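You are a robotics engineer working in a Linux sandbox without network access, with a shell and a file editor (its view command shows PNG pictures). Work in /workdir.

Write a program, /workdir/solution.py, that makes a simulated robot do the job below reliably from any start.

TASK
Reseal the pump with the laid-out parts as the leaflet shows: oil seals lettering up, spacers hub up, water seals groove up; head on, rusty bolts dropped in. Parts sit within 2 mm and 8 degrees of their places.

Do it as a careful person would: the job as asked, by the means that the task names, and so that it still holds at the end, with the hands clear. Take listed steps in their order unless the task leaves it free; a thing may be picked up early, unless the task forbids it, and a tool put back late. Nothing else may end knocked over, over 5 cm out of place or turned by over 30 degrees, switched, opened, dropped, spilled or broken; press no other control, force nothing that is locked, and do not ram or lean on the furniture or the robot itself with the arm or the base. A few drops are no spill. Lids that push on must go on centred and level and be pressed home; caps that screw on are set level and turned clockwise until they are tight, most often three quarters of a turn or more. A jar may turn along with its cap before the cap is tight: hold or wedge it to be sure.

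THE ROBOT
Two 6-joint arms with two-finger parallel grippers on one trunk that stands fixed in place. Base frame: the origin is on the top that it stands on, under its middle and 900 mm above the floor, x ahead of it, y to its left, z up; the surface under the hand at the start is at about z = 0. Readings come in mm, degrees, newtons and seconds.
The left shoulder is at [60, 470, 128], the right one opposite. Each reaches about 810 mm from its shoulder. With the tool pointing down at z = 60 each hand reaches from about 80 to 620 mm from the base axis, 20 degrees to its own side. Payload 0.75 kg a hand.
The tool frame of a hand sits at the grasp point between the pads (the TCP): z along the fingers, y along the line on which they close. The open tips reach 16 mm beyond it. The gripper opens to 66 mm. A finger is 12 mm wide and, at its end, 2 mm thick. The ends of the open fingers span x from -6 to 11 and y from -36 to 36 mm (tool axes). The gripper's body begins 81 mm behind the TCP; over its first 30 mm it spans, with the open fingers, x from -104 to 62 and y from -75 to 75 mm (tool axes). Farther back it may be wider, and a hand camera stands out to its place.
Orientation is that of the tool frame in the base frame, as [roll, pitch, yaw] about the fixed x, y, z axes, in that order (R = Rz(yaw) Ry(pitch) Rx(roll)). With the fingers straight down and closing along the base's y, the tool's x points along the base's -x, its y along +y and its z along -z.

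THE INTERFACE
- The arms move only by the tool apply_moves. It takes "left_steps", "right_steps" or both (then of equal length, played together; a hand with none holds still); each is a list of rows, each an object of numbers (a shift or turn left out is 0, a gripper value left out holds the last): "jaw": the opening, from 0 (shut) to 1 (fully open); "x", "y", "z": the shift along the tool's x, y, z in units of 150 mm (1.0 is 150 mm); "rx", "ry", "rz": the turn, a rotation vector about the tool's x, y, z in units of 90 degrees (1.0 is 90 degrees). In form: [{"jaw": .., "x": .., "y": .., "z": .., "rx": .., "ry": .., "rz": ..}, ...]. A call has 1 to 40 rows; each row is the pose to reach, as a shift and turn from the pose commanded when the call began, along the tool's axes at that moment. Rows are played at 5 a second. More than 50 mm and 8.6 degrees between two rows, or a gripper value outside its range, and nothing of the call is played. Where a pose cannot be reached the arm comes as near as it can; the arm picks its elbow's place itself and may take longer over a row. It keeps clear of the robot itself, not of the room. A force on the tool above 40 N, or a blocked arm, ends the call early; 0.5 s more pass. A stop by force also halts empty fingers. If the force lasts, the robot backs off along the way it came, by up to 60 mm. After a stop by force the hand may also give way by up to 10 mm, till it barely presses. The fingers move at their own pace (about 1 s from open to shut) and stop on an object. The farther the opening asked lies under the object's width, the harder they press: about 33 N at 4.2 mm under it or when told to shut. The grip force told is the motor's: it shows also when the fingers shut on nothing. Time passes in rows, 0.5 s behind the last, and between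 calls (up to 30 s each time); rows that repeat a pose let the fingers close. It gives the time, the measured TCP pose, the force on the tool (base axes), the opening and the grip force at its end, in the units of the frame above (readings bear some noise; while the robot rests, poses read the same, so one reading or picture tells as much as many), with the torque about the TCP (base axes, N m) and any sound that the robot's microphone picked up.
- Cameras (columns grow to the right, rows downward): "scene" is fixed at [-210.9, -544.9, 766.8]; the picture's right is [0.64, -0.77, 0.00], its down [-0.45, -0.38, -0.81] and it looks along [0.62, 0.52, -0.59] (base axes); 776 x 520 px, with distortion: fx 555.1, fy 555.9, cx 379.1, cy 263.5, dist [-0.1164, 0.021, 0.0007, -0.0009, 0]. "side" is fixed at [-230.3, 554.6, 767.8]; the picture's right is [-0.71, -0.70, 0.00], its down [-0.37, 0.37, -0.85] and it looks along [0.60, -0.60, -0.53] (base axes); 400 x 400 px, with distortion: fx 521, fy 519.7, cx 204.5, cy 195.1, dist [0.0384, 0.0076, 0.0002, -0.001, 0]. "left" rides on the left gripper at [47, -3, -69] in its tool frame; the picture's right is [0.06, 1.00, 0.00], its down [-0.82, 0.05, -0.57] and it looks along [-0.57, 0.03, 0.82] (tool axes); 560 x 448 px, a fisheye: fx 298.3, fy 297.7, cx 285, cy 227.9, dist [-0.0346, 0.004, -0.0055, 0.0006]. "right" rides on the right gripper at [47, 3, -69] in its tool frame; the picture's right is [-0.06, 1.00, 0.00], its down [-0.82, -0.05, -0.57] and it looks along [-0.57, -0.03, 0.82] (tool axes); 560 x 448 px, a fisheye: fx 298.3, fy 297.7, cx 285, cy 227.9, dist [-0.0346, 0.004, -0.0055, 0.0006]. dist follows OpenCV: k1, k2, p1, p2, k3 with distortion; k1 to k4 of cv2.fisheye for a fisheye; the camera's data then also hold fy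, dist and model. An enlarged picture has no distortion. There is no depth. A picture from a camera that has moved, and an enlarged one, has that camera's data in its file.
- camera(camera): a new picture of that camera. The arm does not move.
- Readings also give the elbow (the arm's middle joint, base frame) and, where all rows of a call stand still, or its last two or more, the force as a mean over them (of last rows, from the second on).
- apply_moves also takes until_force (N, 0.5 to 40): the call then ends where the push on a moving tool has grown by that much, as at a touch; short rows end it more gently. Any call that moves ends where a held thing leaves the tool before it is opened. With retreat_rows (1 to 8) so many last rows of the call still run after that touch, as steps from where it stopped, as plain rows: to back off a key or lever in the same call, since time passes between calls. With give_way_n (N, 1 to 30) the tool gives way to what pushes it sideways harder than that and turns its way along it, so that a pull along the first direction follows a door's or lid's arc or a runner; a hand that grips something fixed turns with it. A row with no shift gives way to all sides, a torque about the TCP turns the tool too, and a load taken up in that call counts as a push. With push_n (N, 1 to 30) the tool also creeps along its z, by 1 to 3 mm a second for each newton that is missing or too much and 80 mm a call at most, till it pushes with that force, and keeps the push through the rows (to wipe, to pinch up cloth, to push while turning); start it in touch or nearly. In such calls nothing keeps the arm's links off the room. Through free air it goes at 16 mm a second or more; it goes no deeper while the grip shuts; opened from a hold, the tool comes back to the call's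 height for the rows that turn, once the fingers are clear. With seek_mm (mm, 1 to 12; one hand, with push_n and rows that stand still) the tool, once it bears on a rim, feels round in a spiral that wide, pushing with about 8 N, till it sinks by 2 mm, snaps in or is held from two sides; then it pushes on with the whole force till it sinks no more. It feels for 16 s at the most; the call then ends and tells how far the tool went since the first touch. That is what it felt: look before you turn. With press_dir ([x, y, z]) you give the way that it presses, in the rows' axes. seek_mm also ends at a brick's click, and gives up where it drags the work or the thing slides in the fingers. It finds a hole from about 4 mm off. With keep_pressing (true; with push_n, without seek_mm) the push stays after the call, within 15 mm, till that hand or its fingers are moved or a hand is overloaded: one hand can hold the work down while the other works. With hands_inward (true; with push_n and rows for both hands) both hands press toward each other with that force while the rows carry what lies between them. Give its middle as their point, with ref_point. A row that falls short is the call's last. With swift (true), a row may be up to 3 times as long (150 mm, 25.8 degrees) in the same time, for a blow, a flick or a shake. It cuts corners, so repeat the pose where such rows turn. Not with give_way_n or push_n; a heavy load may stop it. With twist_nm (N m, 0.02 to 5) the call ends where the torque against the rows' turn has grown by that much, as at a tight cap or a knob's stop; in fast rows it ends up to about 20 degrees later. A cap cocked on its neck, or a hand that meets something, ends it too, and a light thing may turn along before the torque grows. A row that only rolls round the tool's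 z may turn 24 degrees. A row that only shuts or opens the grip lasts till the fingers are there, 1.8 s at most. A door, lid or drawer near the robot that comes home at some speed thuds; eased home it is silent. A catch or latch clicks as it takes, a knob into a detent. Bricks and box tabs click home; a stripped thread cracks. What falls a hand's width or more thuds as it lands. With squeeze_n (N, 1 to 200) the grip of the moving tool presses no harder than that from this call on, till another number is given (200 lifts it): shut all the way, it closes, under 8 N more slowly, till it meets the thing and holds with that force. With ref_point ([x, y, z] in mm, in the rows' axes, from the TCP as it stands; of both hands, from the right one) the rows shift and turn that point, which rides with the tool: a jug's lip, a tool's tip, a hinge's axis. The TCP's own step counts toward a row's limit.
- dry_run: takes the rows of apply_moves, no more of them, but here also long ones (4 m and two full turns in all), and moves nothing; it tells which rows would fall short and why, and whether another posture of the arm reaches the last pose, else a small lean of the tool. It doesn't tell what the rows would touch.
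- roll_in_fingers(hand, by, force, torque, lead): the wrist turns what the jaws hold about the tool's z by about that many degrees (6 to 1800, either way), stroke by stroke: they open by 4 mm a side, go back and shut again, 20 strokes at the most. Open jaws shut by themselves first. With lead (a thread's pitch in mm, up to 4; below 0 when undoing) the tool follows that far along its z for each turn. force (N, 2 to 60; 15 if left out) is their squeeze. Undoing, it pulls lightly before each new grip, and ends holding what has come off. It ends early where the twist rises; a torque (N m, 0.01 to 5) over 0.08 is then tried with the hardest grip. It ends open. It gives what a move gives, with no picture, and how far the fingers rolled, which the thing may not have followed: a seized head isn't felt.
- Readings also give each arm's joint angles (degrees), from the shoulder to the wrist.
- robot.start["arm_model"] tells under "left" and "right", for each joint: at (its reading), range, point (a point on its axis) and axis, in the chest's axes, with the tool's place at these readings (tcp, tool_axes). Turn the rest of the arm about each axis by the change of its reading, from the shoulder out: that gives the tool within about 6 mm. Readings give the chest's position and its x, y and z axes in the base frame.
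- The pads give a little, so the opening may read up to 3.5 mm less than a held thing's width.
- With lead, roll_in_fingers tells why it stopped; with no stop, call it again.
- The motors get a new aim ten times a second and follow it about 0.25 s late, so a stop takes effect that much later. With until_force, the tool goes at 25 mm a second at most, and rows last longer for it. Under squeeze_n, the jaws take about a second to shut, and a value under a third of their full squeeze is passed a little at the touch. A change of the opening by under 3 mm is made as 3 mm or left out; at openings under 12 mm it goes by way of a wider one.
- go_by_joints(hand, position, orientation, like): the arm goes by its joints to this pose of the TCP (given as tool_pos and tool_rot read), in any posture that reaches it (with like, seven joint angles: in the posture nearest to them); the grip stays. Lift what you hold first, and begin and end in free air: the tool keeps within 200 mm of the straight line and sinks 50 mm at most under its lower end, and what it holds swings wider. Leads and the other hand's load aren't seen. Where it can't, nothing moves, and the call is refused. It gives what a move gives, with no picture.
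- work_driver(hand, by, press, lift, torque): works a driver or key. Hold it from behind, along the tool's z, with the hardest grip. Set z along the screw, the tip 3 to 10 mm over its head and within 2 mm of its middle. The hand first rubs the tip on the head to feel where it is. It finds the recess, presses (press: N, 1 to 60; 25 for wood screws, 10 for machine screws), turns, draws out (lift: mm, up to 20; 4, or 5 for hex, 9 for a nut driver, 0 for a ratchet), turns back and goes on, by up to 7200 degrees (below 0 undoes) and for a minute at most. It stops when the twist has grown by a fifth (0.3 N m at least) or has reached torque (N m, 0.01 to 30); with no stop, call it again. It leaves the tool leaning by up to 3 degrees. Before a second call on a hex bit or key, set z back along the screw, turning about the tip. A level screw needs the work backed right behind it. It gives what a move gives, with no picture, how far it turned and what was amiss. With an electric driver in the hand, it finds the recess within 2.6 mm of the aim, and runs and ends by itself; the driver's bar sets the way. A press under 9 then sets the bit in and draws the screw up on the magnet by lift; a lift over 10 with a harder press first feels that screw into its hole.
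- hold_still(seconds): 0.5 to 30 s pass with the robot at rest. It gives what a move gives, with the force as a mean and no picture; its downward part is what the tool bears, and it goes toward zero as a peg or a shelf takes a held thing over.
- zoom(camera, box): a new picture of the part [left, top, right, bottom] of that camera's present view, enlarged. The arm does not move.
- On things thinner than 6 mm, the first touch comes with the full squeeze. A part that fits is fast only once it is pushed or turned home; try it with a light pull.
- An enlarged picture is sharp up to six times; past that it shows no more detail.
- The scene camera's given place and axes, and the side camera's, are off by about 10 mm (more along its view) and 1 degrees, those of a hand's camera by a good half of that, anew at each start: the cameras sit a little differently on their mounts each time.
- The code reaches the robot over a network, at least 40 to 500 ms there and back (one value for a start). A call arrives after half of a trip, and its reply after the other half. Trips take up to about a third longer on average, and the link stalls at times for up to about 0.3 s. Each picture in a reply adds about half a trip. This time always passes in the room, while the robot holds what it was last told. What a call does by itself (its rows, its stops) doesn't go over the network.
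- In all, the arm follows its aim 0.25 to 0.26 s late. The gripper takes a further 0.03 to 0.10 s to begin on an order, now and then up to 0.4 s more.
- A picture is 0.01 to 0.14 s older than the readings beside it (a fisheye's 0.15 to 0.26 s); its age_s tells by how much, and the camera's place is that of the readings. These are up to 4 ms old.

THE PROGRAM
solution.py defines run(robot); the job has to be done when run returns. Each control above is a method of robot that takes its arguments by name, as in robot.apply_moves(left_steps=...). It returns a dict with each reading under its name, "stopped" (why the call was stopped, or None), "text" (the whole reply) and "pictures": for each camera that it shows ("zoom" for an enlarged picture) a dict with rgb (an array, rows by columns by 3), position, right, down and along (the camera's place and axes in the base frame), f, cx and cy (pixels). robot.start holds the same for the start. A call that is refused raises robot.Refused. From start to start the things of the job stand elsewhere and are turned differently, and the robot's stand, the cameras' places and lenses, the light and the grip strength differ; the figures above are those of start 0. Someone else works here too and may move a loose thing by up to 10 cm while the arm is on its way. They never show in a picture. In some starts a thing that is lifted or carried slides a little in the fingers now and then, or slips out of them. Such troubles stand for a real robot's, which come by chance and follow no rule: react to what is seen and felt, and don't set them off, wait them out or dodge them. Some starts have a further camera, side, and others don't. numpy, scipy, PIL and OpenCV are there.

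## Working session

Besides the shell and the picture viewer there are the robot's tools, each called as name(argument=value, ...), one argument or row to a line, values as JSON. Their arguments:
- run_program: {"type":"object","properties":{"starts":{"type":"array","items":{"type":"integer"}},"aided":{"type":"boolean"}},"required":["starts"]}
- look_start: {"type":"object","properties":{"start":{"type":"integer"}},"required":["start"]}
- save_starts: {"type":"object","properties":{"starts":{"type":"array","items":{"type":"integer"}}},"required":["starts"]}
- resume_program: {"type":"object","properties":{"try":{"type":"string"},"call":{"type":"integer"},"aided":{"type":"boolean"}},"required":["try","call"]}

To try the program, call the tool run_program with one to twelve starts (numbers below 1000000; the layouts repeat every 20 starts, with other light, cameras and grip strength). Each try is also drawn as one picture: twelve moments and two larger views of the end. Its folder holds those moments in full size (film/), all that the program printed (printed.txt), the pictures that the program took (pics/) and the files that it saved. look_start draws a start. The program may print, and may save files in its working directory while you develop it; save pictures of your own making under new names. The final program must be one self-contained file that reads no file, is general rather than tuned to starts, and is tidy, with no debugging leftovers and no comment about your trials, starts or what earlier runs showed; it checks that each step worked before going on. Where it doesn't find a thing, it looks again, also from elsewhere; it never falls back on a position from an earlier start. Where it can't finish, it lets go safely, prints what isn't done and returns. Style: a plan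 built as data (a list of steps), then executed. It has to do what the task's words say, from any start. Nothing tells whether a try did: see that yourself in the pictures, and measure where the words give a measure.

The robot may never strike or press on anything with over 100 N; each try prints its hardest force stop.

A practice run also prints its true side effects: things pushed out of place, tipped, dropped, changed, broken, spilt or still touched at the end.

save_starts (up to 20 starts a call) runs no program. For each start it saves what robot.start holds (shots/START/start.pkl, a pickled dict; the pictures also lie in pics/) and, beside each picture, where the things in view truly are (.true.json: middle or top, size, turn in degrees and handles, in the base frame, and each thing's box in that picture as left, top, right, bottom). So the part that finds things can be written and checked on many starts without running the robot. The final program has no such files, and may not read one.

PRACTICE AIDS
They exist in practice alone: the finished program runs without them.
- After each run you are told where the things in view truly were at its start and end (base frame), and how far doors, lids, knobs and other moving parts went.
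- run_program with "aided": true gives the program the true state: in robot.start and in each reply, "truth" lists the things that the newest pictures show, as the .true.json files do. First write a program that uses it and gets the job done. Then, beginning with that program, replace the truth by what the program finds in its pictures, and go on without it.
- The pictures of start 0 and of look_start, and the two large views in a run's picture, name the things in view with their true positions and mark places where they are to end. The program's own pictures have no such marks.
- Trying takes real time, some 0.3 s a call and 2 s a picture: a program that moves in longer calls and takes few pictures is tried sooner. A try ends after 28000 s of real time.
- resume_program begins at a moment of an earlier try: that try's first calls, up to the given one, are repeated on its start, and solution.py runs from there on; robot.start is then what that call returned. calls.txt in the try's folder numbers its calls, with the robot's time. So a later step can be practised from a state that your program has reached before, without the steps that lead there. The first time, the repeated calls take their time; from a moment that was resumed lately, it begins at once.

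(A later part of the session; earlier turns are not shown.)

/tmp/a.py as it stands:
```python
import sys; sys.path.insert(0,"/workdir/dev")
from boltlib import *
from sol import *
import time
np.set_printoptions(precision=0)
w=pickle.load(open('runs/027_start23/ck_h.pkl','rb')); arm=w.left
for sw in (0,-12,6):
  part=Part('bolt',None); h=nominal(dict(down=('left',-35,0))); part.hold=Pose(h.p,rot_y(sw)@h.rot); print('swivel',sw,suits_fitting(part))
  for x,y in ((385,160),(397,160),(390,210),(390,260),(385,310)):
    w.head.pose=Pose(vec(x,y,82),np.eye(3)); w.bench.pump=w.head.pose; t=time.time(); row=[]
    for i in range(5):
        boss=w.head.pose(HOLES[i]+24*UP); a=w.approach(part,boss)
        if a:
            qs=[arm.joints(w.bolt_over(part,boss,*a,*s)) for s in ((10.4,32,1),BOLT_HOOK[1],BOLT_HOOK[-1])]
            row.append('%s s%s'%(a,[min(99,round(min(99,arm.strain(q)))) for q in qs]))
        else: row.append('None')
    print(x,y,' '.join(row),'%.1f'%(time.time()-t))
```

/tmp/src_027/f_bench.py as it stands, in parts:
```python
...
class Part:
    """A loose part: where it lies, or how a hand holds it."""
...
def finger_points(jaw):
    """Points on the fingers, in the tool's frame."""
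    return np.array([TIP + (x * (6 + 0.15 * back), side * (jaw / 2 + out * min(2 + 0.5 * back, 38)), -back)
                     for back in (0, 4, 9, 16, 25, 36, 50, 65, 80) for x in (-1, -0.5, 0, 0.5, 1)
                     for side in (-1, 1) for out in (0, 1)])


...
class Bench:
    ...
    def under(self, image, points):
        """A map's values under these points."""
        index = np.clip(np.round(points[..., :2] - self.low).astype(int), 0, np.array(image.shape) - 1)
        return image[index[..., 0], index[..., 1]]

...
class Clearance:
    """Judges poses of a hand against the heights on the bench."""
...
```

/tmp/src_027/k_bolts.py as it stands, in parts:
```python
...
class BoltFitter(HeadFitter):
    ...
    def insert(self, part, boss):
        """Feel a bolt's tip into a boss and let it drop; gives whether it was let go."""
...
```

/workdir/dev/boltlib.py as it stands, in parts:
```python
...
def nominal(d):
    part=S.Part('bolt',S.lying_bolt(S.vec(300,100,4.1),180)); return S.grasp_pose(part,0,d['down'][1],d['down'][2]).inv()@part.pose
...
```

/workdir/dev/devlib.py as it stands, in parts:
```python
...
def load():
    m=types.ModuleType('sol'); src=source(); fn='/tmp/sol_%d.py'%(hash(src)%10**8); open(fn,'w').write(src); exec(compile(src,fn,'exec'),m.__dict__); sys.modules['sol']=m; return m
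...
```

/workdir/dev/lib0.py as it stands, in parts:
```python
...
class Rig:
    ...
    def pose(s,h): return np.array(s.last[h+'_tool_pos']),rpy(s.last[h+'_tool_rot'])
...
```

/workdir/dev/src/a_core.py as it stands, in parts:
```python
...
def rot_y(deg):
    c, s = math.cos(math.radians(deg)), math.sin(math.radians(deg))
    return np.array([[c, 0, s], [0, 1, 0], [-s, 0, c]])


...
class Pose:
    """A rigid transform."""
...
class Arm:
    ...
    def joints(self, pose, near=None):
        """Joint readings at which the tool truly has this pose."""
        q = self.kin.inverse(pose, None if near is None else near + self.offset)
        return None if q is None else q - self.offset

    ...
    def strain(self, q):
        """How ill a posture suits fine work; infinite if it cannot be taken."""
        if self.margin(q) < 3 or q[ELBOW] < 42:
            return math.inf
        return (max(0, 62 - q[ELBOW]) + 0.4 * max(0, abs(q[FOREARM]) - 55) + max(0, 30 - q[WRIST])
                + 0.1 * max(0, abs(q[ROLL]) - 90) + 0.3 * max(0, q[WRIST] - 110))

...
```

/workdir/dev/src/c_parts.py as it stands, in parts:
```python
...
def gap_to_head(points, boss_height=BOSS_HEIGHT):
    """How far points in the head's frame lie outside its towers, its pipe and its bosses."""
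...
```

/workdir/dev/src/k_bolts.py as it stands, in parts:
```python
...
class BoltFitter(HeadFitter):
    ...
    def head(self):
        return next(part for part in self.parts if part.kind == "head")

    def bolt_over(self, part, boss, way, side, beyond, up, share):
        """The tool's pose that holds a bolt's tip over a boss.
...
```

```bash
cd /workdir; cat dev/src/f_bench.py dev/src/e_see.py dev/src/c_parts.py
```

```text
# ---------------------------------------------------------------- what stands on the bench

TRUNK_ROOM = 50.0  # round the robot's own trunk
PUMP_HEIGHT = 81.0
PUMP_BOXES = [(-66, 66, -97, 97, 14), (-45, 45, -68, 68, 82), (-8, 8, -38, 38, 103), (-50, 50, 68, 135, 100)]
HEAD_BOXES = [(-30, 30, -67, 67, 25), (-10, 10, -67, 67, 48), (-11, 11, -42, 42, 58)]


class Part:
    """A loose part: where it lies, or how a hand holds it."""

    def __init__(self, kind, pose):
        self.kind, self.pose, self.hold, self.fitted = kind, pose, None, False

    @property
    def middle(self):
        return middle_of(self.kind, self.pose)


def disc(radius):
    return cv2.getStructuringElement(cv2.MORPH_ELLIPSE, (2 * radius + 1, 2 * radius + 1))


def finger_points(jaw):
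    """Points on the fingers, in the tool's frame."""
    return np.array([TIP + (x * (6 + 0.15 * back), side * (jaw / 2 + out * min(2 + 0.5 * back, 38)), -back)
                     for back in (0, 4, 9, 16, 25, 36, 50, 65, 80) for x in (-1, -0.5, 0, 0.5, 1)
                     for side in (-1, 1) for out in (0, 1)])


BODY = np.array([(x, y, z) for x in np.linspace(-62, 62, 7) for y in np.linspace(-75, 75, 8) for z in (-81, -125)]
                + [(x, y, z) for x in (-104, -83) for y in (-30, -10, 10, 30) for z in (-81, -125)]
                + [(x, y, z) for x in (30, 50, 70) for y in (-22, 0, 22) for z in (-64, -90)]
                + [(45 * x, 45 * y, z) for x, y, _ in spokes(8) for z in (-160, -200)], float)


class Bench:
    """A map of heights: the pump, the parts and all else that the survey showed."""

    def __init__(self, chart, pump, parts):
        self.low, self.pump, self.parts = chart.low, pump, parts
        self.clutter = np.zeros(chart.dark.shape, np.float32)
        known = cv2.dilate(np.uint8(self.heights() > 0), disc(3))
        brass = cv2.dilate(known, disc(25)) & cv2.dilate(np.uint8(chart.yellow > 0.08), disc(3))
        taken = cv2.morphologyEx(np.uint8(chart.taken()) & ~(known | brass), cv2.MORPH_OPEN, disc(1))
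        broad = taken & cv2.dilate(cv2.morphologyEx(taken, cv2.MORPH_OPEN, disc(16)), disc(8))
        rim = np.ones_like(taken)
        rim[1:-35, 1:-1] = chart.views[1:-35, 1:-1] == 0
        self.clutter += np.maximum(7 * taken, 19 * broad)
        self.clutter[(rim & taken) > 0] = 100

    def draw_boxes(self, heights, pose, boxes, foot):
        for x0, x1, y0, y1, top in sorted(boxes, key=lambda box: box[4]):
            corners = pose([(x0, y0, 0), (x1, y0, 0), (x1, y1, 0), (x0, y1, 0)])[:, :2] - self.low
            cv2.fillConvexPoly(heights, np.int32(np.round(corners[:, ::-1])), float(foot + top))

    def heights(self, but=None):
        heights = self.clutter.copy()
        self.draw_boxes(heights, self.pump, PUMP_BOXES, 0)
        for part in self.parts:
            if part is but or part.hold is not None:
                continue
            if part.kind == "head":
                self.draw_boxes(heights, part.pose, HEAD_BOXES, part.pose.p[2])
                continue
            ends = part.pose(np.outer((0, -34) if part.kind == "bolt" else (0, 0), UP))
            width, top = {"bolt": (9, 5), "spacer": (26, 8)}.get(shape_of(part.kind), (21, 5))
            layer = np.zeros_like(heights)
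            cv2.line(layer, *np.int32(np.round(ends[:, 1::-1] - self.low[::-1])).tolist(), float(ends[0, 2] + top), width)
            heights = np.maximum(heights, layer)
        return heights

    def under(self, image, points):
        """A map's values under these points."""
        index = np.clip(np.round(points[..., :2] - self.low).astype(int), 0, np.array(image.shape) - 1)
        return image[index[..., 0], index[..., 1]]

    def room(self, but=None):
        """How far each spot lies from the nearest thing and from the map's edge."""
        return ndimage.distance_transform_edt(np.pad(self.heights(but)[1:-1, 1:-1] == 0, 1))


class Clearance:
    """Judges poses of a hand against the heights on the bench."""

    def __init__(self, bench, jaw, but=None):
        self.under, self.heights = bench.under, bench.heights(but)
        self.near = cv2.dilate(self.heights, disc(3))
        self.wide = cv2.dilate(self.heights, disc(10))
        self.fingers = finger_points(jaw)

    def clear(self, points, gap):
        return bool((points[:, 2] > self.under(self.wide, points) + gap).all() and radial(points).min() > TRUNK_ROOM)

    def cost(self, pose):
        """Grows as the fingers come near small things; infinite if the hand would strike something."""
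        fingers, body = pose(self.fingers), pose(BODY)
        near = self.under(self.near, fingers)
        if not self.clear(body, 5) or ((near > 12) & (near > fingers[:, 2])).any():
            return math.inf
        height = np.maximum(fingers[:, 2], 0.1)
        return 3.0 * (self.under(self.heights, fingers) > height).sum() + 0.7 * (near > height).sum()

    def passes(self, poses, load):
        """Whether the hand, and these points of its load, can swing through these poses."""
        return self.clear(np.concatenate([pose(np.r_[self.fingers, BODY, load]) for pose in poses]), 12)

    def shows(self, camera, point):
        """Whether nothing stands between a camera and the neighbourhood of a point."""
        sight = point + np.linspace(0.1, 0.9, 25)[:, None] * (camera - point)
        return bool((self.under(self.wide, sight) < np.maximum(sight[:, 2], 15)).all())
# ---------------------------------------------------------------- seeing the parts from close by

LEVEL = np.eye(3)
FIXED = 0.01


def shape_of(kind):
    return "spacer" if kind.endswith("spacer") else kind


def lying_bolt(middle, way):
    """The pose of a bolt on the bench whose head lies toward a heading from its middle."""
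    rot = rot_z(way) @ rot_y(87)
    return Pose(middle + 17 * rot[:, 2], rot)


def resting(kind, spot, way):
    """The pose of a ring or bolt that lies at a spot of the bench top."""
    return lying_bolt(spot + 4.1 * UP, way) if kind == "bolt" else Pose(spot, rot_z(way))


def middle_of(kind, pose):
    return pose({"bolt": -17, "head": 24}.get(kind, 3) * UP)


def see_ring(picture, shape, rough, reach):
    """A ring that lies on the bench."""
    yellow = float(shape == "spacer")
    start, _ = best_match(picture, partial(ring_outline, shape), [rough], reach, 3, yellow=yellow)
    fits = [Fit([picture], partial(ring_outline, shape, feet=False), start, (2, 2, 2, tilt, tilt, FIXED),
                reaches=reaches, yellow=yellow) for tilt, reaches in ((1, (14, 8, 5, 3)), (8, (18, 14, 10, 8, 5, 3)))]
    return fits[int(fits[1].share > fits[0].share + 0.06)]


def face_shades(picture, pose, radii, z):
    """Logarithms of the brightness on circles round a ring's axis: radius by angle."""
    points = pose(np.multiply.outer(radii, spokes(216)) + z * UP)
    return np.log(picture.sample(cv2.GaussianBlur(picture.gray(), (0, 0), 1.1), picture.project(points)) + 3)


def groove_depth(picture, pose):
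    """How much darker the middle of a seal's face is than its inner lip."""
    lip, middle = (face_shades(picture, pose, radii, 4.9).mean(0) for radii in ((6.6, 6.9), (8.2, 8.5, 8.8)))
    return float(np.median(lip - middle))


def lettering(picture, pose):
    """How strongly the eight lettered panels of an oil seal show on a ring's face."""
    shade = face_shades(picture, pose, np.linspace(7.7, 8.9, 5), 4.5).mean(0)
    ripple = np.clip(shade - ndimage.median_filter(shade, 31, mode="wrap"), -0.5, 0.5)
    return float(abs(np.fft.rfft(ripple)[8])) * 2 / len(ripple)


def see_seal(picture, rough, reach):
    """The fit and the kind of a dark ring on the bench; a plain washer has no kind."""
    water = see_ring(picture, "water seal", rough, reach)
    if water.share_of(3) > 0.7 and groove_depth(picture, water.pose) > 0.3:
        return water, "water seal"
    oil = see_ring(picture, "oil seal", rough, reach)
    return oil, "oil seal" if lettering(picture, oil.pose) > 0.1 else None


def brassiness(pictures, place):
    """How yellow a spacer is beside the bench top, over the views that are free of glare."""
    radii, values = np.arange(7, 23, 0.7), []
    for picture in pictures:
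        uv = picture.project(place + 3 * UP + np.multiply.outer(radii, spokes(48)))
        if (25 < angle_between(picture.camera.p - place, UP) < 70 and picture.shows(uv).all()
                and picture.sample(picture.arm.open_view, uv).all()):
            rgb = picture.sample(picture.rgb.astype(np.float32), uv)
            yellow = np.log((rgb[..., 1] + 4) / (rgb[..., 2] + 4))
            yellow = (yellow - np.median(yellow[radii > 17]))[radii < 13.5]
            brass = (yellow > 0.2) & (rgb[radii < 13.5].max(2) < 250)
            if brass.mean() > 0.4:
                values.append(np.median(yellow[brass]))
    return float(np.mean(values)) if values else math.nan


def see_bolt(picture, rough, reach):
    way, middle = heading(rough.rot[:, 2]), middle_of("bolt", rough)
    roughs = [lying_bolt(middle, way + back + d) for back in (0, 180) for d in range(-9, 10, 3)]
    start, _ = best_match(picture, bolt_outline, roughs, reach, 4)
    return Fit([picture], bolt_outline, start, (2, 2, 1.2, 1.5, 1.5, 5))


def see_head(picture, rough, reach, turns=range(-6, 7, 2)):
    """The standing head, and how clearly its fifth boss tells which way round it is."""
    start, _ = best_match(picture, head_outline, [Pose(rough.p, rot_z(d) @ rough.rot) for d in turns], reach, 2, yellow=1)
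    fits = [Fit([picture], head_outline, Pose(start.p, rot_z(back) @ start.rot), (3, 3, 2, 0.3, 0.3, 3),
                reaches=(8, 6, 4, 3), yellow=1, least=0.04) for back in (0, 180)]
    return max(fits, key=lambda fit: fit.evidence(4)), abs(fits[0].evidence(4) - fits[1].evidence(4))


def see_held_head(picture, hold):
    """The head between the fingers: it can swivel about the line on which they close."""
    rough = picture.tool @ hold
    return Fit([picture], head_outline, rough, (1, 1.5, 1, 2, 1, 1.5), rough.rot, (14, 10, 8, 6, 4, 3), 1, 0.04)


def see_pump(pictures, rough, reach):
    roughs = [Pose(rough.p, rot_z(d) @ rough.rot) for d in range(-4, 5, 2)]
    start, _ = best_match(pictures[-1], pump_outline, roughs, reach, 2)
    return Fit(pictures, pump_outline, start, (3, 3, 3, 0.2, 0.2, 2), reaches=(10, 8, 6, 4, 3), least=0.03)


def see_held_ring(picture, shape, hold, plunger=None):
    """A ring between the fingers: it can slide along them and swivel about the line on which they close."""
    tool, yellow = picture.tool, float(shape == "spacer")
    squash = max(0.0, 1 - (picture.jaw + 0.3) / 21) if shape == "water seal" else 0.0

    def outline(pose, picture):
        whole = ring_outline(shape, pose, picture, plunger=plunger)
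        whole.points = whole.points - squash * np.outer((whole.points - pose.p) @ tool.rot[:, 1], tool.rot[:, 1])
        return whole

    roughs = [tool @ Pose(hold.p + z * UP, rot_y(tilt) @ hold.rot) for z in (-2, 0, 2) for tilt in (-12, 0, 12)]
    slid = tool.inv() @ best_match(picture, outline, roughs, 2.5, 3, yellow=yellow)[0]
    slid.p[1] = hold.p[1]
    fits = [Fit([picture], outline, tool @ start, (1.5, 0.5, 1.2, 1.5, 6, FIXED), tool.rot, reaches, yellow)
            for start, reaches in ((hold, (24, 18, 14, 10, 8, 5, 3)), (slid, (12, 10, 8, 5, 3)))]
    return fits[int(fits[1].share > fits[0].share + 0.03)]


def see_held_bolt(picture, hold):
    """A bolt whose head is between the fingers; as it can swivel there, its two ends are sought apart."""
    def outline(pose, picture, groups=(0, 1, 2, 3)):
        whole = Outline.join([bolt_outline(pose, picture), Outline.join([circle(3 * UP, 4.6, 32, group=1)], pose)])
        whole.contrast = whole.contrast * (whole.group != 1)
        whole.visible = whole.visible & np.isin(whole.group, groups)
        return whole

    def sight(groups, z, reach):
        point = rough(z * UP)
        scale = picture.focal[0] / norm(point - eye)
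        scores, shifts = shift_scores(picture, outline(rough, picture, groups), reach * scale, 3)
        scores = scores - 0.12 * np.hypot(*np.meshgrid(shifts, shifts)) / (reach * scale)
        row, column = np.unravel_index(scores.argmax(), scores.shape)
        return picture.camera.rot @ picture.rays(picture.project(point) + [shifts[column], shifts[row]])

    rough, eye = picture.tool @ hold, picture.camera.p
    head, ray = sight([1], 0, 4) * norm(rough.p - eye), sight([2, 3], -BOLT_LENGTH, 7)
    tip = ray * (ray @ head + math.sqrt(max(BOLT_LENGTH ** 2 - norm(np.cross(ray, head)) ** 2, 0)))
    start = Pose(eye + head, swing(rough.rot[:, 2], head - tip) @ rough.rot)
    return Fit([picture], outline, start, (0.8, 0.6, 0.8, 2, 2, 2), picture.tool.rot, (7, 5, 3))


def see_boss(picture, rough, reach):
    """The top of one of the head's bosses, with its hole."""
    start, _ = best_match(picture, boss_outline, [Pose(rough, LEVEL)], reach, 2, yellow=1)
    return Fit([picture], boss_outline, start, (1, 1, 0.7, FIXED, FIXED, FIXED), reaches=(8, 6, 4, 3), yellow=1, least=0.04)


def steel_share(picture, point, offsets):
    """How many spots near a point (mm toward the camera, sideways and up) show steel, not brass or its glare."""
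    spots = point + np.array(list(product(*offsets))) @ rot_z(heading(picture.camera.p - point)).T
    light, yellow = picture.sample(edge_channels(picture), picture.project(spots)[None])[0].T
    return float(np.mean((yellow < 0.14) & (light < 150)))


def shank_in_boss(picture, boss):
    """Whether a bolt's shank covers the far side of a boss's top and leaves its near side free."""
    far, near = (steel_share(picture, boss, (depths, (-1.2, 0, 1.2), [0])) for depths in ((-5.5, -4.5), (4.8, 5.6)))
    note("shank", far, near)
    return far > 0.6 and near < 0.4


def see_standing_bolt(picture, boss):
    """How high the head of a bolt stands above a boss, 0 if it rests there; None if there is no bolt."""
    def outline(pose, picture):
        whole = bolt_outline(pose, picture)
        whole.visible &= whole.group == 1
        return whole

    start, _ = best_match(picture, outline, [Pose(boss + z * UP, LEVEL) for z in range(3, 26, 2)], 2.5, 2, yellow=1)
    fit = Fit([picture], outline, start, (1, 1, 2, 1, 1, FIXED), reaches=(8, 6, 4, 3), yellow=1)
    head, eye = fit.pose.p, picture.camera.p
    steepness = (eye[2] - head[2]) / radial(eye - head)
    height = eye[2] - steepness * radial(eye - boss) - boss[2] - 3
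    face = steel_share(picture, head, ((-3.5, 0, 3.5), (-2.5, 2.5), [3]))
    neck = steel_share(picture, head, ([3], (-1, 0, 1), -3 - 2 * steepness - vec(0.8, 1.6, 2.4)))
    note("standing", head - boss, height, fit.share, "face", face, "neck", neck, "slant", angle_between(eye - head, UP))
    if face < 0.6:
        return None
    return max(height, 5.0) if neck > 0.5 or height > 7 else 0.0


def see_plunger(picture, top, floor, slides):
    """The top of a plunger that may have slid by any of these heights; rings hide it up to a floor."""
    def outline(pose, picture):
        return plunger_outline(pose, picture, min(10.0, pose.p[2] - floor))

    start, _ = best_match(picture, outline, [Pose(top + z * UP, LEVEL) for z in slides], 1.0, 2)
    return Fit([picture], outline, start, (0.7, 0.7, 0.2 * np.ptp(slides) + 0.1, FIXED, FIXED, FIXED),
               reaches=(8, 6, 4, 3), least=0.03)


def see_threaded_ring(picture, shape, top, seat):
    """A ring on a plunger: level at any height down to its seat, or hanging askew from the plunger's top."""
    outline, yellow = partial(ring_outline, shape, plunger=top), float(shape == "spacer")
    level = [Pose(np.r_[top[:2], z], LEVEL) for z in np.arange(seat - 1, top[2] + 1, 0.7)]
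    askew = [Pose(top + 0.7 * low - (1 + 0.07 * tilt) * UP, turn(np.cross(UP, low) * tilt))
             for tilt in (7, 14, 21, 28, 35) for low in spokes(16)]
    starts = [best_match(picture, outline, roughs, reach, 2, yellow=yellow)[0] for roughs, reach in ((level, 0.6), (askew, 2.5))]
    fits = [Fit([picture], outline, start, (0.8, 0.8, 3, 6, 6, FIXED), reaches=(12, 10, 8, 6, 4, 3), yellow=yellow)
            for start in starts]
    return fits[int(fits[1].share > fits[0].share + 0.03)]
# ---------------------------------------------------------------- the parts' shapes

PLUNGER_RADIUS = 5.95
PLUNGER_STOP = 1.3  # how far a plunger that is pushed in stands above its spacer
PLUNGERS = vec((0, -30, 14.5), (0, 0, 21.5), (0, 30, 18))
HOLES = vec((22, -54, 0), (22, 54, 0), (-22, -54, 0), (-22, 54, 0), (-22, 0, 0))
HOLE_RADIUS = 3.0
BOSS_HEIGHT, BOSS_RADIUS, BOSS_BORE = 24.0, 6.1, 3.4
PLATE_HEIGHT = 5.0
HEAD_HEIGHT = 58.0
BOLT_LENGTH = 37.0  # from the middle of its head

# Rings as stacked tubes: the outer wall and the bore, each from (radius, z) up to (radius, z).
TUBES = {
    "oil seal": vec([[(10.0, 0.1), (10.0, 4.55)], [(6.0, 0.0), (5.92, 4.35)]]),
    "water seal": vec([[(9.8, 0.0), (10.5, 5.3)], [(6.3, 0.0), (5.96, 4.8)]]),
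    "spacer": vec([[(12.9, 0.1), (12.95, 2.9)], [(6.5, 0.0), (6.65, 2.7)]],
                  [[(9.25, 2.95), (9.2, 8.1)], [(7.85, 2.95), (7.92, 8.1)]]),
}
GROOVE = vec((9.58, 5.3), (7.42, 5.2))


def radial(points):
    return np.hypot(points[..., 0], points[..., 1])


def hidden_by(tubes, points, eye):
    """Which points are hidden from an eye above by upright tubes round the origin."""
    hidden = np.zeros(len(points), bool)
    for foot, top in tubes.transpose(0, 2, 1, 3):
        for (outer, z), (inner, _) in np.linspace(foot, top, 9):
            r = radial(at_level(points, eye, z))
            hidden |= (z > points[:, 2] + 0.6) & (r < outer - 0.05) & (r > inner + 0.05)
    return hidden


def ring_outline(shape, pose, picture, feet=True, plunger=None, count=48):
    """A ring's rims; group 0 is its contour, 1 its bore's contour, 2 the creases, 3 the groove.

    A dark ring's foot is lost in its own shadow where it lies on something. A plunger, given by its
    top, hides what lies behind it.
    """
    eye, tubes = pose.inv()(picture.camera.p), TUBES[shape]
    dark = 0 if shape == "spacer" else 1
    facing = spokes(count) @ eye
    parts = []
    for level, tube in enumerate(tubes):
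        for hole, wall in enumerate(tube):
            flare = (wall[1, 0] - wall[0, 0]) / (wall[1, 1] - wall[0, 1])
            wall_seen = (facing > wall[0, 0] + flare * eye[2]) != hole
            for top, (radius, z) in enumerate(wall):
                rim = circle(z * UP, radius, count, hole)
                contour = (wall_seen != top) & (level == 0)
                rim.visible = (wall_seen | (top == 1)) & ~hidden_by(tubes, rim.points, eye)
                if dark:
                    rim.visible &= contour & (feet or top == 1)
                rim.contrast, rim.group = contour * dark, np.where(contour, hole, 2)
                parts.append(rim)
    if shape == "water seal":
        parts += [circle(z * UP, radius, count, hole, contrast=1, group=3) for hole, (radius, z) in enumerate(GROOVE)]
    whole = Outline.join(parts, pose)
    if plunger is not None:
        for z in plunger[2] - np.arange(0, 22, 1.5):
            behind = radial(at_level(whole.points, picture.camera.p, z) - plunger) < PLUNGER_RADIUS + 0.7
            whole.visible = whole.visible & ~(behind & (z > whole.points[:, 2] - 1.5))
    return whole


def tube_flanks(radius, foot, top, eye, count, **options):
    """The two straight sides of an upright cylinder round the origin."""
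    toward = unit(eye * [1, 1, 0])
    near = min(radius / max(radial(eye), 1e-6), 1.0)
    sides = [near * toward + k * math.sqrt(1 - near ** 2) * np.cross(UP, toward) for k in (1, -1)]
    return [segment(radius * s + foot * UP, radius * s + top * UP, s, count, visible=near < 0.8, **options)
            for s in sides]


def tube_end(radius, z, way, eye, count, **options):
    """The part of a cylinder's end, facing up (way 1) or down, that lies on its contour."""
    rim = circle(z * UP, radius, count, **options)
    rim.visible = (spokes(count) @ eye > radius) != (way * (eye[2] - z) > 0)
    return rim


def bolt_outline(pose, picture):
    """A bolt's contour; group 0 is its shank, 1 its head, 2 its tip, 3 the last of its shank."""
    eye = pose.inv()(picture.camera.p)
    shank = (tube_flanks(3.0, -14, -4, eye, 6, contrast=1) + tube_flanks(2.8, -25, -14, eye, 7, contrast=1)
             + tube_flanks(2.8, 1 - BOLT_LENGTH, -25, eye, 8, contrast=1, group=3)
             + [tube_end(2.55, 0.2 - BOLT_LENGTH, -1, eye, 36, contrast=1, group=2)])
    head = tube_flanks(5.0, -2.8, 2.5, eye, 6, contrast=1, group=1)
    ends = [tube_end(4.7, 2.95, 1, eye, 32, contrast=1, group=1), tube_end(4.95, -3, -1, eye, 32, contrast=1, group=1)]
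    for part in shank:
        part.visible = part.visible & (radial(at_level(part.points, eye, -3)) > (5.5 if eye[2] > -3 else 0))
    ends[1].visible &= np.abs(ends[1].points @ np.cross(UP, unit(eye * [1, 1, 0]))) > 3.4
    return Outline.join(shank + head + ends, pose)


def boss_outline(pose, picture):
    return Outline.join([circle(0 * UP, BOSS_BORE, 36, contrast=1), circle(0 * UP, BOSS_RADIUS, 36, group=1)], pose)


def plunger_outline(pose, picture, length=10.0):
    """The face, the chamfer's foot and the flanks of a plunger."""
    eye = pose.inv()(picture.camera.p)
    parts = [circle(0 * UP, 5.16, 36), circle(-0.8 * UP, PLUNGER_RADIUS, 36, group=1)]
    if length > 2:
        parts += tube_flanks(PLUNGER_RADIUS, -length, -1, eye, 10, group=2)
    return Outline.join(parts, pose)


def pump_outline(pose, picture, plungers=PLUNGERS):
    """The pump's bolt holes (groups 0 to 4) and the faces of its plungers."""
    return Outline.join([circle(hole, HOLE_RADIUS, 24, contrast=1, group=k) for k, hole in enumerate(HOLES)]
                        + [circle(top, 5.16, 24, group=5) for top in plungers], pose)


def gap_to_head(points, boss_height=BOSS_HEIGHT):
    """How far points in the head's frame lie outside its towers, its pipe and its bosses."""
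    x, y, z = np.moveaxis(points, -1, 0)
    tower = np.hypot(x, np.minimum(np.abs(y), np.abs(np.abs(y) - 30)))
    boss = np.min([radial(points - hole) for hole in HOLES], 0)
    gaps = [np.maximum(tower - radius, z - top) for radius, top in ((16, 19), (13, 46), (11, HEAD_HEIGHT))]
    gaps += [np.maximum(np.hypot(x, z - 38) - 11, np.abs(y) - 67), np.maximum(boss - 6.5, z - boss_height - 0.5)]
    return np.min(gaps, 0)


def behind_head(points, eye):
    """Which points of the head its upper parts hide from an eye above."""
    return np.any([(gap_to_head(at_level(points, eye, z)) < 0) & (z > points[:, 2] + 0.5) for z in range(6, 60, 3)], 0)


def head_outline(pose, picture):
    """The holes of the head's bosses (groups 0 to 4), the bosses' rims (5) and its plate's contour (6)."""
    eye = pose.inv()(picture.camera.p)
    parts = [circle(hole + BOSS_HEIGHT * UP, BOSS_BORE, 24, contrast=1, group=k) for k, hole in enumerate(HOLES)]
    parts += [circle(hole + BOSS_HEIGHT * UP, BOSS_RADIUS, 24, group=5) for hole in HOLES]
    for out, reach, half in ((EX, 29, 60), (-EX, 29, 60), (EY, 66, 23), (-EY, 66, 23)):
        middle = reach * out + (0 if eye @ out > reach else PLATE_HEIGHT) * UP
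        along = half * np.cross(UP, out)
        parts.append(segment(middle - along, middle + along, out, int(half / 1.5), group=6))
    whole = Outline.join(parts)
    whole.visible = ~behind_head(whole.points, eye)
    return Outline.join([whole], pose)
```

```bash
cd /workdir; cat dev/boltlib.py; python /tmp/a.py; ls runs | tail -30
```

```text
import sys; sys.path.insert(0,'/workdir/dev')
from devlib import *
import cv2
S=load()
def pic(d):
    p=S.Picture.__new__(S.Picture); p.rgb=cv2.imdecode(d['png'],1); p.height,p.width=p.rgb.shape[:2]; p.focal=d['focal']; p.centre=d['centre']; p.dist=None
    p.tool=S.Pose(*d['tool']); p.camera=S.Pose(*d['camera']); p.jaw=d['jaw']; return p
def nominal(d):
    part=S.Part('bolt',S.lying_bolt(S.vec(300,100,4.1),180)); return S.grasp_pose(part,0,d['down'][1],d['down'][2]).inv()@part.pose
def label(im,t):
    im=cv2.copyMakeBorder(im,0,max(0,560-im.shape[0]),0,max(0,560-im.shape[1]),0)[:560,:560].copy()
    for i,l in enumerate(t.split('\n')): cv2.putText(im,l,(8,40+44*i),0,1.4,(255,255,0),3)
    return im
items=pickle.load(open('/tmp/bolts.pkl','rb'))
swivel 0 True
385 160 (-120, 1) s[13, 3, 0] (-130, 1) s[5, 0, 0] (40, 1) s[0, 0, 0] (50, 1) s[0, 0, 0] (40, 1) s[0, 0, 0] 0.5
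397 160 (20, -1) s[4, 0, 0] (-125, 1) s[4, 0, 0] (40, 1) s[0, 0, 0] (50, 1) s[0, 0, 0] (40, 1) s[0, 0, 0] 0.5
390 210 (-120, 1) s[4, 0, 0] (-145, 1) s[99, 9, 0] (50, 1) s[0, 0, 0] (50, 1) s[0, 0, 0] (40, 1) s[0, 1, 0] 0.6
390 260 (-130, 1) s[9, 0, 0] (-75, 1) s[1, 1, 3] (50, 1) s[0, 0, 0] (55, 1) s[0, 0, 0] (40, 1) s[1, 2, 0] 0.6
385 310 (-145, 1) s[99, 8, 0] (-80, 1) s[0, 0, 1] (50, 1) s[0, 0, 0] (60, 1) s[0, 0, 0] (40, 1) s[1, 3, 0] 0.7
swivel -12 True
385 160 (-125, 1) s[13, 4, 3] (-135, 1) s[7, 1, 0] (45, 1) s[2, 2, 0] (55, 1) s[0, 0, 0] (50, 1) s[1, 1, 0] 0.4
397 160 (-125, 1) s[20, 10, 3] (-130, 1) s[6, 0, 0] (45, 1) s[2, 2, 1] (55, 1) s[1, 1, 0] (50, 1) s[1, 1, 0] 0.4
390 210 (-125, 1) s[5, 2, 2] None (55, 1) s[0, 0, 0] (55, 1) s[1, 1, 0] (50, 1) s[1, 1, 0] 0.5
390 260 (-130, 1) s[4, 0, 0] None (60, 1) s[0, 0, 0] (55, 1) s[2, 2, 0] (50, 1) s[2, 2, 0] 0.5
385 310 (80, -1) s[99, 5, 1] None (60, 1) s[0, 0, 0] (55, 1) s[3, 3, 1] (60, 1) s[1, 1, 0] 0.6
swivel 6 True
385 160 (-115, 1) s[11, 1, 0] (-130, 1) s[8, 0, 0] (25, 1) s[0, 0, 0] (35, 1) s[0, 0, 0] (30, 1) s[0, 0, 0] 0.5
397 160 (20, -1) s[10, 1, 0] (-125, 1) s[7, 0, 0] (25, 1) s[0, 0, 0] (35, 1) s[0, 0, 0] (30, 1) s[0, 0, 0] 0.5
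390 210 (-120, 1) s[8, 0, 0] (-125, 1) s[1, 0, 0] (30, 1) s[0, 0, 0] (40, 1) s[0, 0, 0] (35, 1) s[0, 0, 0] 0.6
390 260 (-125, 1) s[5, 0, 0] (-125, 1) s[1, 0, 0] (35, 1) s[0, 0, 0] (50, 1) s[0, 0, 0] (40, 1) s[0, 0, 0] 0.7
385 310 (-130, 1) s[2, 0, 0] (-120, 1) s[1, 0, 0] (40, 1) s[0, 0, 0] (55, 1) s[0, 0, 0] (40, 1) s[0, 1, 0] 0.8
022_start12
023_start12
023_start16
023_start17
024_start12
024_start16
024_start17
025_start0
025_start1
025_start10
025_start11
025_start14
025_start4
025_start8
026_start1
026_start16
026_start17
026_start3
026_start4
026_start6
027_start20
027_start21
027_start22
027_start23
027_start24
027_start25
027_start26
027_start27
027_start33
027_start36
```

```bash
cd /workdir; cat > /tmp/b.py <<'E'
import sys; sys.path.insert(0,"/workdir/dev")
from boltlib import *
from sol import *
np.set_printoptions(precision=0)
w=pickle.load(open('runs/027_start23/ck_h.pkl','rb')); arm=w.left
sw=float(sys.argv[1]); x,y=390,float(sys.argv[2]); i=int(sys.argv[3])
part=Part('bolt',None); h=nominal(dict(down=('left',-35,0))); part.hold=Pose(h.p,rot_y(sw)@h.rot); print(-part.hold.rot[:,2]*100)
w.head.pose=Pose(vec(x,y,82),np.eye(3)); w.bench.pump=w.head.pose
boss=w.head.pose(HOLES[i]+24*UP); clearance=Clearance(w.bench,14)
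for side in (-1,1):
  for way in range(-180,180,10):
    poses=[w.bolt_over(part,boss,way,side,*s) for s in ((10.4,32,1),BOLT_HOOK[1],BOLT_HOOK[-1])]
    qs=[arm.joints(p) for p in poses]; st=[min(99,arm.strain(q)) for q in qs]
    if min(st)==99: continue
    tilted,deep=(w.head.pose.inv()@p for p in poses[1:])
    gaps=[gap_to_head(tilted(finger_points(10)), STANDING_BOLT).min() - 4,gap_to_head(tilted(part.hold(np.outer((3, -3, -9, -15), UP)))).min() - 9,gap_to_head(deep(finger_points(14)), STANDING_BOLT).min() - 1]
    body=[min(p(BODY)[:,2]-clearance.under(clearance.wide,p(BODY))) for p in poses[1:]]
    print(side,way,np.array(st),'gaps',np.round(gaps,1).tolist(),'body',np.array(body),qs[1])
E
python /tmp/b.py -12 210 1; python /tmp/b.py 0 210 1
```

```text
[-90.  -0.  44.]
-1 -160 [99.  4. 99.] gaps [2.7, -0.6, 0.0] body [-4. 13.] [ 11.  42.  65.  44. 122.  28.]
-1 -150 [2. 1. 3.] gaps [0.4, -1.9, 0.0] body [-7. -5.] [  8.  36.  75.  47. 115.  30.]
-1 -140 [0. 0. 1.] gaps [-1.8, -3.1, 0.0] body [-26. -25.] [  6.  31.  84.  51. 107.  32.]
-1 -130 [0. 0. 0.] gaps [-3.5, -4.1, 0.0] body [-26. -25.] [ 4. 26. 93. 55. 99. 33.]
-1 -120 [2. 2. 0.] gaps [-4.8, -4.9, 0.0] body [-26. -25.] [  2.  21. 102.  60.  91.  34.]
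-1 -110 [4. 4. 2.] gaps [-5.8, -5.5, 0.0] body [-20. -25.] [  1.  16. 110.  65.  83.  35.]
-1 -100 [6. 6. 4.] gaps [-6.6, -5.9, 0.0] body [-13. -25.] [  1.  11. 118.  71.  74.  35.]
-1 -90 [8. 9. 6.] gaps [-7.0, -6.0, -1.4] body [-7. -5.] [  2.   5. 125.  78.  66.  35.]
-1 -80 [11. 13.  9.] gaps [-7.1, -5.9, -2.5] body [11. -5.] [  4.   0. 132.  86.  57.  35.]
-1 -70 [14. 17. 12.] gaps [-7.1, -5.5, -3.6] body [27. 13.] [  8.  -4. 138.  97.  46.  33.]
-1 -60 [18. 23. 17.] gaps [-6.8, -4.9, -3.6] body [16. 32.] [ 15.  -8. 142. 112.  35.  28.]
-1 -50 [40. 38. 23.] gaps [-6.8, -4.1, -3.5] body [23. 13.] [ 23. -11. 145. 138.  25.  13.]
-1 -40 [99. 99. 39.] gaps [-6.8, -3.1, -3.6] body [29. 13.] [  32.  -12.  146. -178.   20.  -20.]
-1 -30 [32. 36. 99.] gaps [-7.7, -1.9, -3.6] body [47. 32.] [  41.  -10.  144. -135.   26.  -51.]
-1 -20 [17. 22. 37.] gaps [-11.3, -0.6, -3.5] body [71. 32.] [  48.   -7.  141. -111.   36.  -65.]
-1 -10 [13. 17. 22.] gaps [-12.7, 0.8, -4.4] body [55. 56.] [ 53.  -3. 136. -96.  46. -70.]
-1 0 [10. 12. 16.] gaps [-8.3, 2.2, -8.6] body [55. 56.] [ 57.   2. 130. -86.  56. -72.]
-1 10 [ 8.  9. 12.] gaps [-9.2, 3.6, -9.8] body [55. 56.] [ 58.   8. 122. -78.  65. -73.]
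-1 20 [6. 6. 9.] gaps [-9.2, 5.0, -4.1] body [25. 50.] [ 59.  13. 115. -71.  73. -73.]
-1 30 [4. 4. 6.] gaps [-7.0, 6.3, -6.5] body [-11.   6.] [ 58.  18. 107. -65.  81. -73.]
-1 40 [2. 2. 4.] gaps [-6.2, 7.4, -6.5] body [-16.   2.] [ 57.  23.  98. -61.  89. -73.]
-1 50 [1. 1. 2.] gaps [-2.9, 7.4, -5.9] body [-27. -32.] [ 55.  28.  89. -56.  97. -72.]
-1 60 [0. 0. 0.] gaps [-1.6, 7.4, -6.5] body [-38. -36.] [ 53.  33.  80. -53. 105. -71.]
-1 70 [2. 1. 0.] gaps [-1.6, 7.4, -4.7] body [-50. -55.] [ 51.  38.  71. -49. 113. -70.]
-1 80 [99.  4.  1.] gaps [-1.6, 7.4, -6.9] body [-50. -55.] [ 48.  44.  62. -46. 121. -69.]
-1 90 [99. 99.  3.] gaps [1.1, 7.4, -9.9] body [-25. -36.] [ 45.  49.  52. -44. 130. -67.]
1 -150 [99. 99.  3.] gaps [4.2, 6.3, 0.0] body [11. -5.] [ 15.  49.  52.  45. 129.  70.]
1 -140 [99.  3.  1.] gaps [4.2, 7.4, 0.0] body [ -7. -25.] [ 12.  43.  62.  47. 121.  72.]
1 -130 [2. 1. 0.] gaps [4.2, 7.4, 0.0] body [-14. -25.] [  9.  38.  71.  50. 113.  74.]
1 -120 [0. 0. 0.] gaps [4.2, 7.4, 0.0] body [-26. -25.] [  7.  33.  81.  54. 105.  75.]
1 -110 [1. 1. 2.] gaps [4.2, 7.4, 0.0] body [-26. -25.] [ 5. 28. 90. 57. 97. 76.]
1 -100 [3. 3. 4.] gaps [4.2, 7.4, 0.0] body [-26. -25.] [ 3. 23. 98. 62. 89. 76.]
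1 -90 [4. 5. 6.] gaps [4.2, 7.4, -1.4] body [-8. -5.] [  2.  18. 107.  66.  81.  77.]
1 -80 [6. 7. 9.] gaps [4.2, 7.4, -2.5] body [-8. -5.] [  1.  13. 115.  72.  73.  77.]
1 -70 [ 8. 10. 12.] gaps [4.2, 7.4, -3.6] body [-4. 13.] [  2.   7. 123.  79.  64.  76.]
1 -60 [11. 13. 17.] gaps [4.2, 7.4, -3.6] body [14. 32.] [  3.   2. 130.  87.  55.  75.]
1 -50 [14. 17. 23.] gaps [4.2, 7.4, -3.5] body [22. 13.] [  7.  -3. 136.  98.  46.  73.]
1 -40 [18. 23. 39.] gaps [4.2, 7.4, -3.6] body [16. 13.] [ 12.  -7. 141. 113.  35.  68.]
1 -30 [33. 38. 99.] gaps [3.5, 6.3, -3.6] body [27. 32.] [ 20. -10. 144. 137.  25.  54.]
1 -20 [99. 99. 37.] gaps [3.0, 5.0, -3.5] body [45. 32.] [  28.  -12.  146. -179.   20.   21.]
1 -10 [38. 37. 22.] gaps [2.0, 3.6, -4.4] body [38. 56.] [  38.  -11.  145. -136.   26.  -11.]
1 0 [18. 22. 16.] gaps [-0.4, 2.2, -8.6] body [67. 56.] [  46.   -8.  142. -111.   36.  -25.]
1 10 [13. 16. 12.] gaps [-2.3, 0.8, -9.8] body [55. 56.] [ 52.  -4. 138. -96.  47. -30.]
1 20 [10. 12.  9.] gaps [-2.7, -0.6, -4.1] body [55. 50.] [ 56.   1. 132. -85.  57. -31.]
1 30 [8. 9. 6.] gaps [-3.0, -1.9, -6.5] body [53.  6.] [ 58.   6. 125. -77.  66. -32.]
1 40 [5. 6. 4.] gaps [-5.8, -3.1, -6.5] body [28.  2.] [ 59.  11. 118. -70.  75. -32.]
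1 50 [3. 4. 2.] gaps [-6.8, -4.1, -5.9] body [-14. -32.] [ 59.  16. 110. -64.  83. -31.]
1 60 [1. 1. 0.] gaps [-6.8, -4.9, -6.5] body [-21. -36.] [ 58.  21. 101. -59.  91. -31.]
1 70 [0. 0. 0.] gaps [-7.4, -5.5, -4.7] body [-44. -55.] [ 56.  26.  93. -54.  99. -30.]
1 80 [0. 0. 1.] gaps [-9.2, -5.9, -6.9] body [-50. -55.] [ 54.  32.  84. -50. 107. -28.]
1 90 [3. 1. 3.] gaps [-9.2, -6.0, -9.9] body [-38. -36.] [ 52.  37.  74. -46. 115. -27.]
1 100 [99.  4. 99.] gaps [-10.8, -5.9, -5.7] body [-38. -36.] [ 49.  42.  65. -43. 123. -24.]
[-79.  -0.  62.]
-1 -170 [99.  3. 99.] gaps [4.4, 0.8, 0.3] body [35. 85.] [ 14.  38.  64.  35. 120.  22.]
-1 -160 [2. 1. 4.] gaps [3.3, -0.6, 0.3] body [19. 37.] [ 11.  34.  72.  39. 112.  26.]
-1 -150 [0. 0. 1.] gaps [1.2, -1.9, 0.3] body [19. 31.] [  9.  29.  80.  42. 105.  30.]
-1 -140 [0. 0. 0.] gaps [-0.7, -3.1, 0.3] body [1. 4.] [ 7. 24. 89. 46. 97. 33.]
-1 -130 [0. 0. 0.] gaps [-2.5, -4.1, 0.3] body [1. 4.] [ 5. 19. 97. 50. 90. 36.]
-1 -120 [0. 0. 0.] gaps [-4.1, -4.9, 0.3] body [1. 4.] [  4.  14. 104.  54.  82.  39.]
-1 -110 [1. 1. 0.] gaps [-5.2, -5.5, 0.3] body [8. 4.] [  4.   9. 112.  58.  73.  42.]
-1 -100 [2. 3. 0.] gaps [-5.9, -5.9, 0.3] body [14.  4.] [  5.   4. 119.  63.  65.  45.]
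-1 -90 [3. 5. 2.] gaps [-6.3, -6.0, -0.2] body [20.  4.] [  7.  -1. 125.  67.  55.  48.]
-1 -80 [4. 7. 3.] gaps [-6.4, -5.9, -1.2] body [63. 31.] [ 10.  -5. 130.  73.  45.  52.]
-1 -70 [5. 9. 5.] gaps [-6.4, -5.5, -1.9] body [48. 37.] [ 14.  -9. 135.  78.  33.  57.]
-1 -60 [11. 21.  7.] gaps [-6.2, -4.9, -2.2] body [39. 53.] [ 21. -12. 137.  83.  20.  62.]
-1 -50 [99. 99. 12.] gaps [-5.9, -4.1, -2.2] body [46. 37.] [ 28. -14. 139.  87.   6.  67.]
-1 -30 [11. 21. 99.] gaps [-7.6, -1.9, -1.4] body [74. 53.] [  43.  -11.  136.  -82.   21. -103.]
-1 -20 [ 6. 10. 99.] gaps [-10.3, -0.6, -0.5] body [76. 53.] [ 48.  -8. 133. -77.  34. -98.]
-1 -10 [ 5.  7. 11.] gaps [-11.7, 0.8, -3.2] body [69. 70.] [ 52.  -3. 128. -72.  45. -94.]
-1 0 [4. 5. 6.] gaps [-8.3, 2.2, -4.8] body [69. 75.] [ 54.   1. 122. -67.  55. -91.]
-1 10 [2. 3. 5.] gaps [-5.0, 3.6, -4.8] body [54. 59.] [ 56.   6. 115. -62.  64. -88.]
-1 20 [1. 1. 3.] gaps [-5.3, 5.0, -3.9] body [36. 59.] [ 56.  11. 108. -58.  72. -85.]
-1 30 [0. 0. 1.] gaps [-3.4, 6.3, -4.4] body [20. 40.] [ 55.  16. 101. -54.  81. -83.]
-1 40 [0. 0. 0.] gaps [-1.3, 7.4, -3.3] body [11. 23.] [ 54.  21.  93. -50.  88. -80.]
-1 50 [0. 0. 0.] gaps [-1.2, 7.4, -2.2] body [-4.  7.] [ 52.  26.  85. -47.  96. -78.]
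-1 60 [0. 0. 0.] gaps [1.7, 7.4, -4.2] body [-13.  -9.] [ 50.  31.  77. -43. 104. -75.]
-1 70 [3. 0. 0.] gaps [2.8, 7.4, -3.8] body [-7. -9.] [ 48.  36.  68. -40. 112. -72.]
-1 80 [99.  5.  0.] gaps [3.2, 7.4, -4.8] body [-0. -9.] [ 45.  40.  60. -37. 119. -68.]
-1 90 [99. 99.  1.] gaps [3.2, 7.4, -4.8] body [ 6. -9.] [ 43.  45.  52. -33. 126. -63.]
-1 100 [99. 99.  5.] gaps [4.4, 7.4, -4.8] body [29.  7.] [ 40.  49.  44. -29. 133. -58.]
1 -160 [99. 99.  4.] gaps [4.4, 5.0, 0.3] body [82. 37.] [ 20.  49.  44.  30. 133.  62.]
1 -150 [99. 99.  1.] gaps [4.4, 6.3, 0.3] body [65. 31.] [ 17.  45.  52.  34. 126.  67.]
1 -140 [99.  4.  0.] gaps [4.4, 7.4, 0.3] body [20.  4.] [ 15.  40.  60.  38. 118.  72.]
1 -130 [2. 0. 0.] gaps [4.4, 7.4, 0.3] body [14.  4.] [ 12.  36.  69.  41. 111.  75.]
1 -120 [0. 0. 0.] gaps [4.4, 7.4, 0.3] body [7. 4.] [ 10.  31.  77.  44. 103.  78.]
1 -110 [0. 0. 0.] gaps [4.4, 7.4, 0.3] body [1. 4.] [ 8. 26. 85. 48. 96. 81.]
1 -100 [0. 0. 0.] gaps [4.4, 7.4, 0.3] body [1. 4.] [ 6. 21. 93. 51. 88. 84.]
1 -90 [0. 0. 2.] gaps [4.4, 7.4, -0.2] body [1. 4.] [  5.  16. 101.  55.  80.  86.]
1 -80 [1. 2. 3.] gaps [4.4, 7.4, -1.2] body [19. 31.] [  4.  11. 109.  59.  72.  89.]
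1 -70 [3. 3. 5.] gaps [4.4, 7.4, -1.9] body [19. 37.] [  4.   6. 116.  63.  63.  92.]
1 -60 [4. 6. 7.] gaps [4.4, 7.4, -2.2] body [45. 53.] [  6.   1. 122.  68.  54.  94.]
1 -50 [ 6.  8. 12.] gaps [4.4, 7.4, -2.2] body [45. 37.] [  8.  -4. 128.  73.  44.  98.]
1 -40 [ 7. 10. 99.] gaps [4.4, 7.4, -2.0] body [54. 37.] [ 12.  -8. 133.  78.  33. 102.]
1 -30 [13. 22. 99.] gaps [4.4, 6.3, -1.4] body [54. 53.] [ 18. -11. 136.  83.  20. 106.]
1 -10 [99. 99. 11.] gaps [3.1, 3.6, -3.2] body [56. 70.] [ 32. -14. 139. -87.   7. -63.]
1 0 [10. 20.  6.] gaps [1.5, 2.2, -4.8] body [72. 75.] [ 40. -12. 137. -82.  21. -58.]
1 10 [4. 9. 5.] gaps [0.3, 0.8, -4.8] body [85. 59.] [ 46.  -9. 134. -77.  34. -53.]
1 20 [4. 7. 3.] gaps [-1.0, -0.6, -3.9] body [82. 59.] [ 51.  -5. 130. -72.  46. -49.]
1 30 [3. 5. 1.] gaps [-2.8, -1.9, -4.4] body [82. 40.] [ 54.  -1. 125. -67.  56. -45.]
1 40 [2. 3. 0.] gaps [-5.1, -3.1, -3.3] body [56. 23.] [ 55.   4. 118. -62.  65. -41.]
1 50 [0. 1. 0.] gaps [-5.9, -4.1, -2.2] body [34.  7.] [ 56.   9. 111. -57.  74. -38.]
1 60 [0. 0. 0.] gaps [-6.2, -4.9, -4.2] body [27. -9.] [ 56.  14. 104. -53.  82. -35.]
1 70 [0. 0. 0.] gaps [-6.4, -5.5, -3.8] body [ 5. -9.] [ 55.  19.  96. -49.  90. -33.]
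1 80 [0. 0. 0.] gaps [-6.4, -5.9, -4.8] body [-7. -9.] [ 53.  24.  88. -45.  98. -29.]
1 90 [0. 0. 1.] gaps [-6.3, -6.0, -4.8] body [-13.  -9.] [ 51.  29.  80. -41. 105. -26.]
1 100 [2. 1. 5.] gaps [-11.0, -5.9, -4.8] body [2. 7.] [ 49.  34.  72. -38. 113. -23.]
1 110 [99.  3. 99.] gaps [-11.7, -5.5, -1.0] body [-5.  7.] [ 46.  39.  64. -34. 120. -18.]
```

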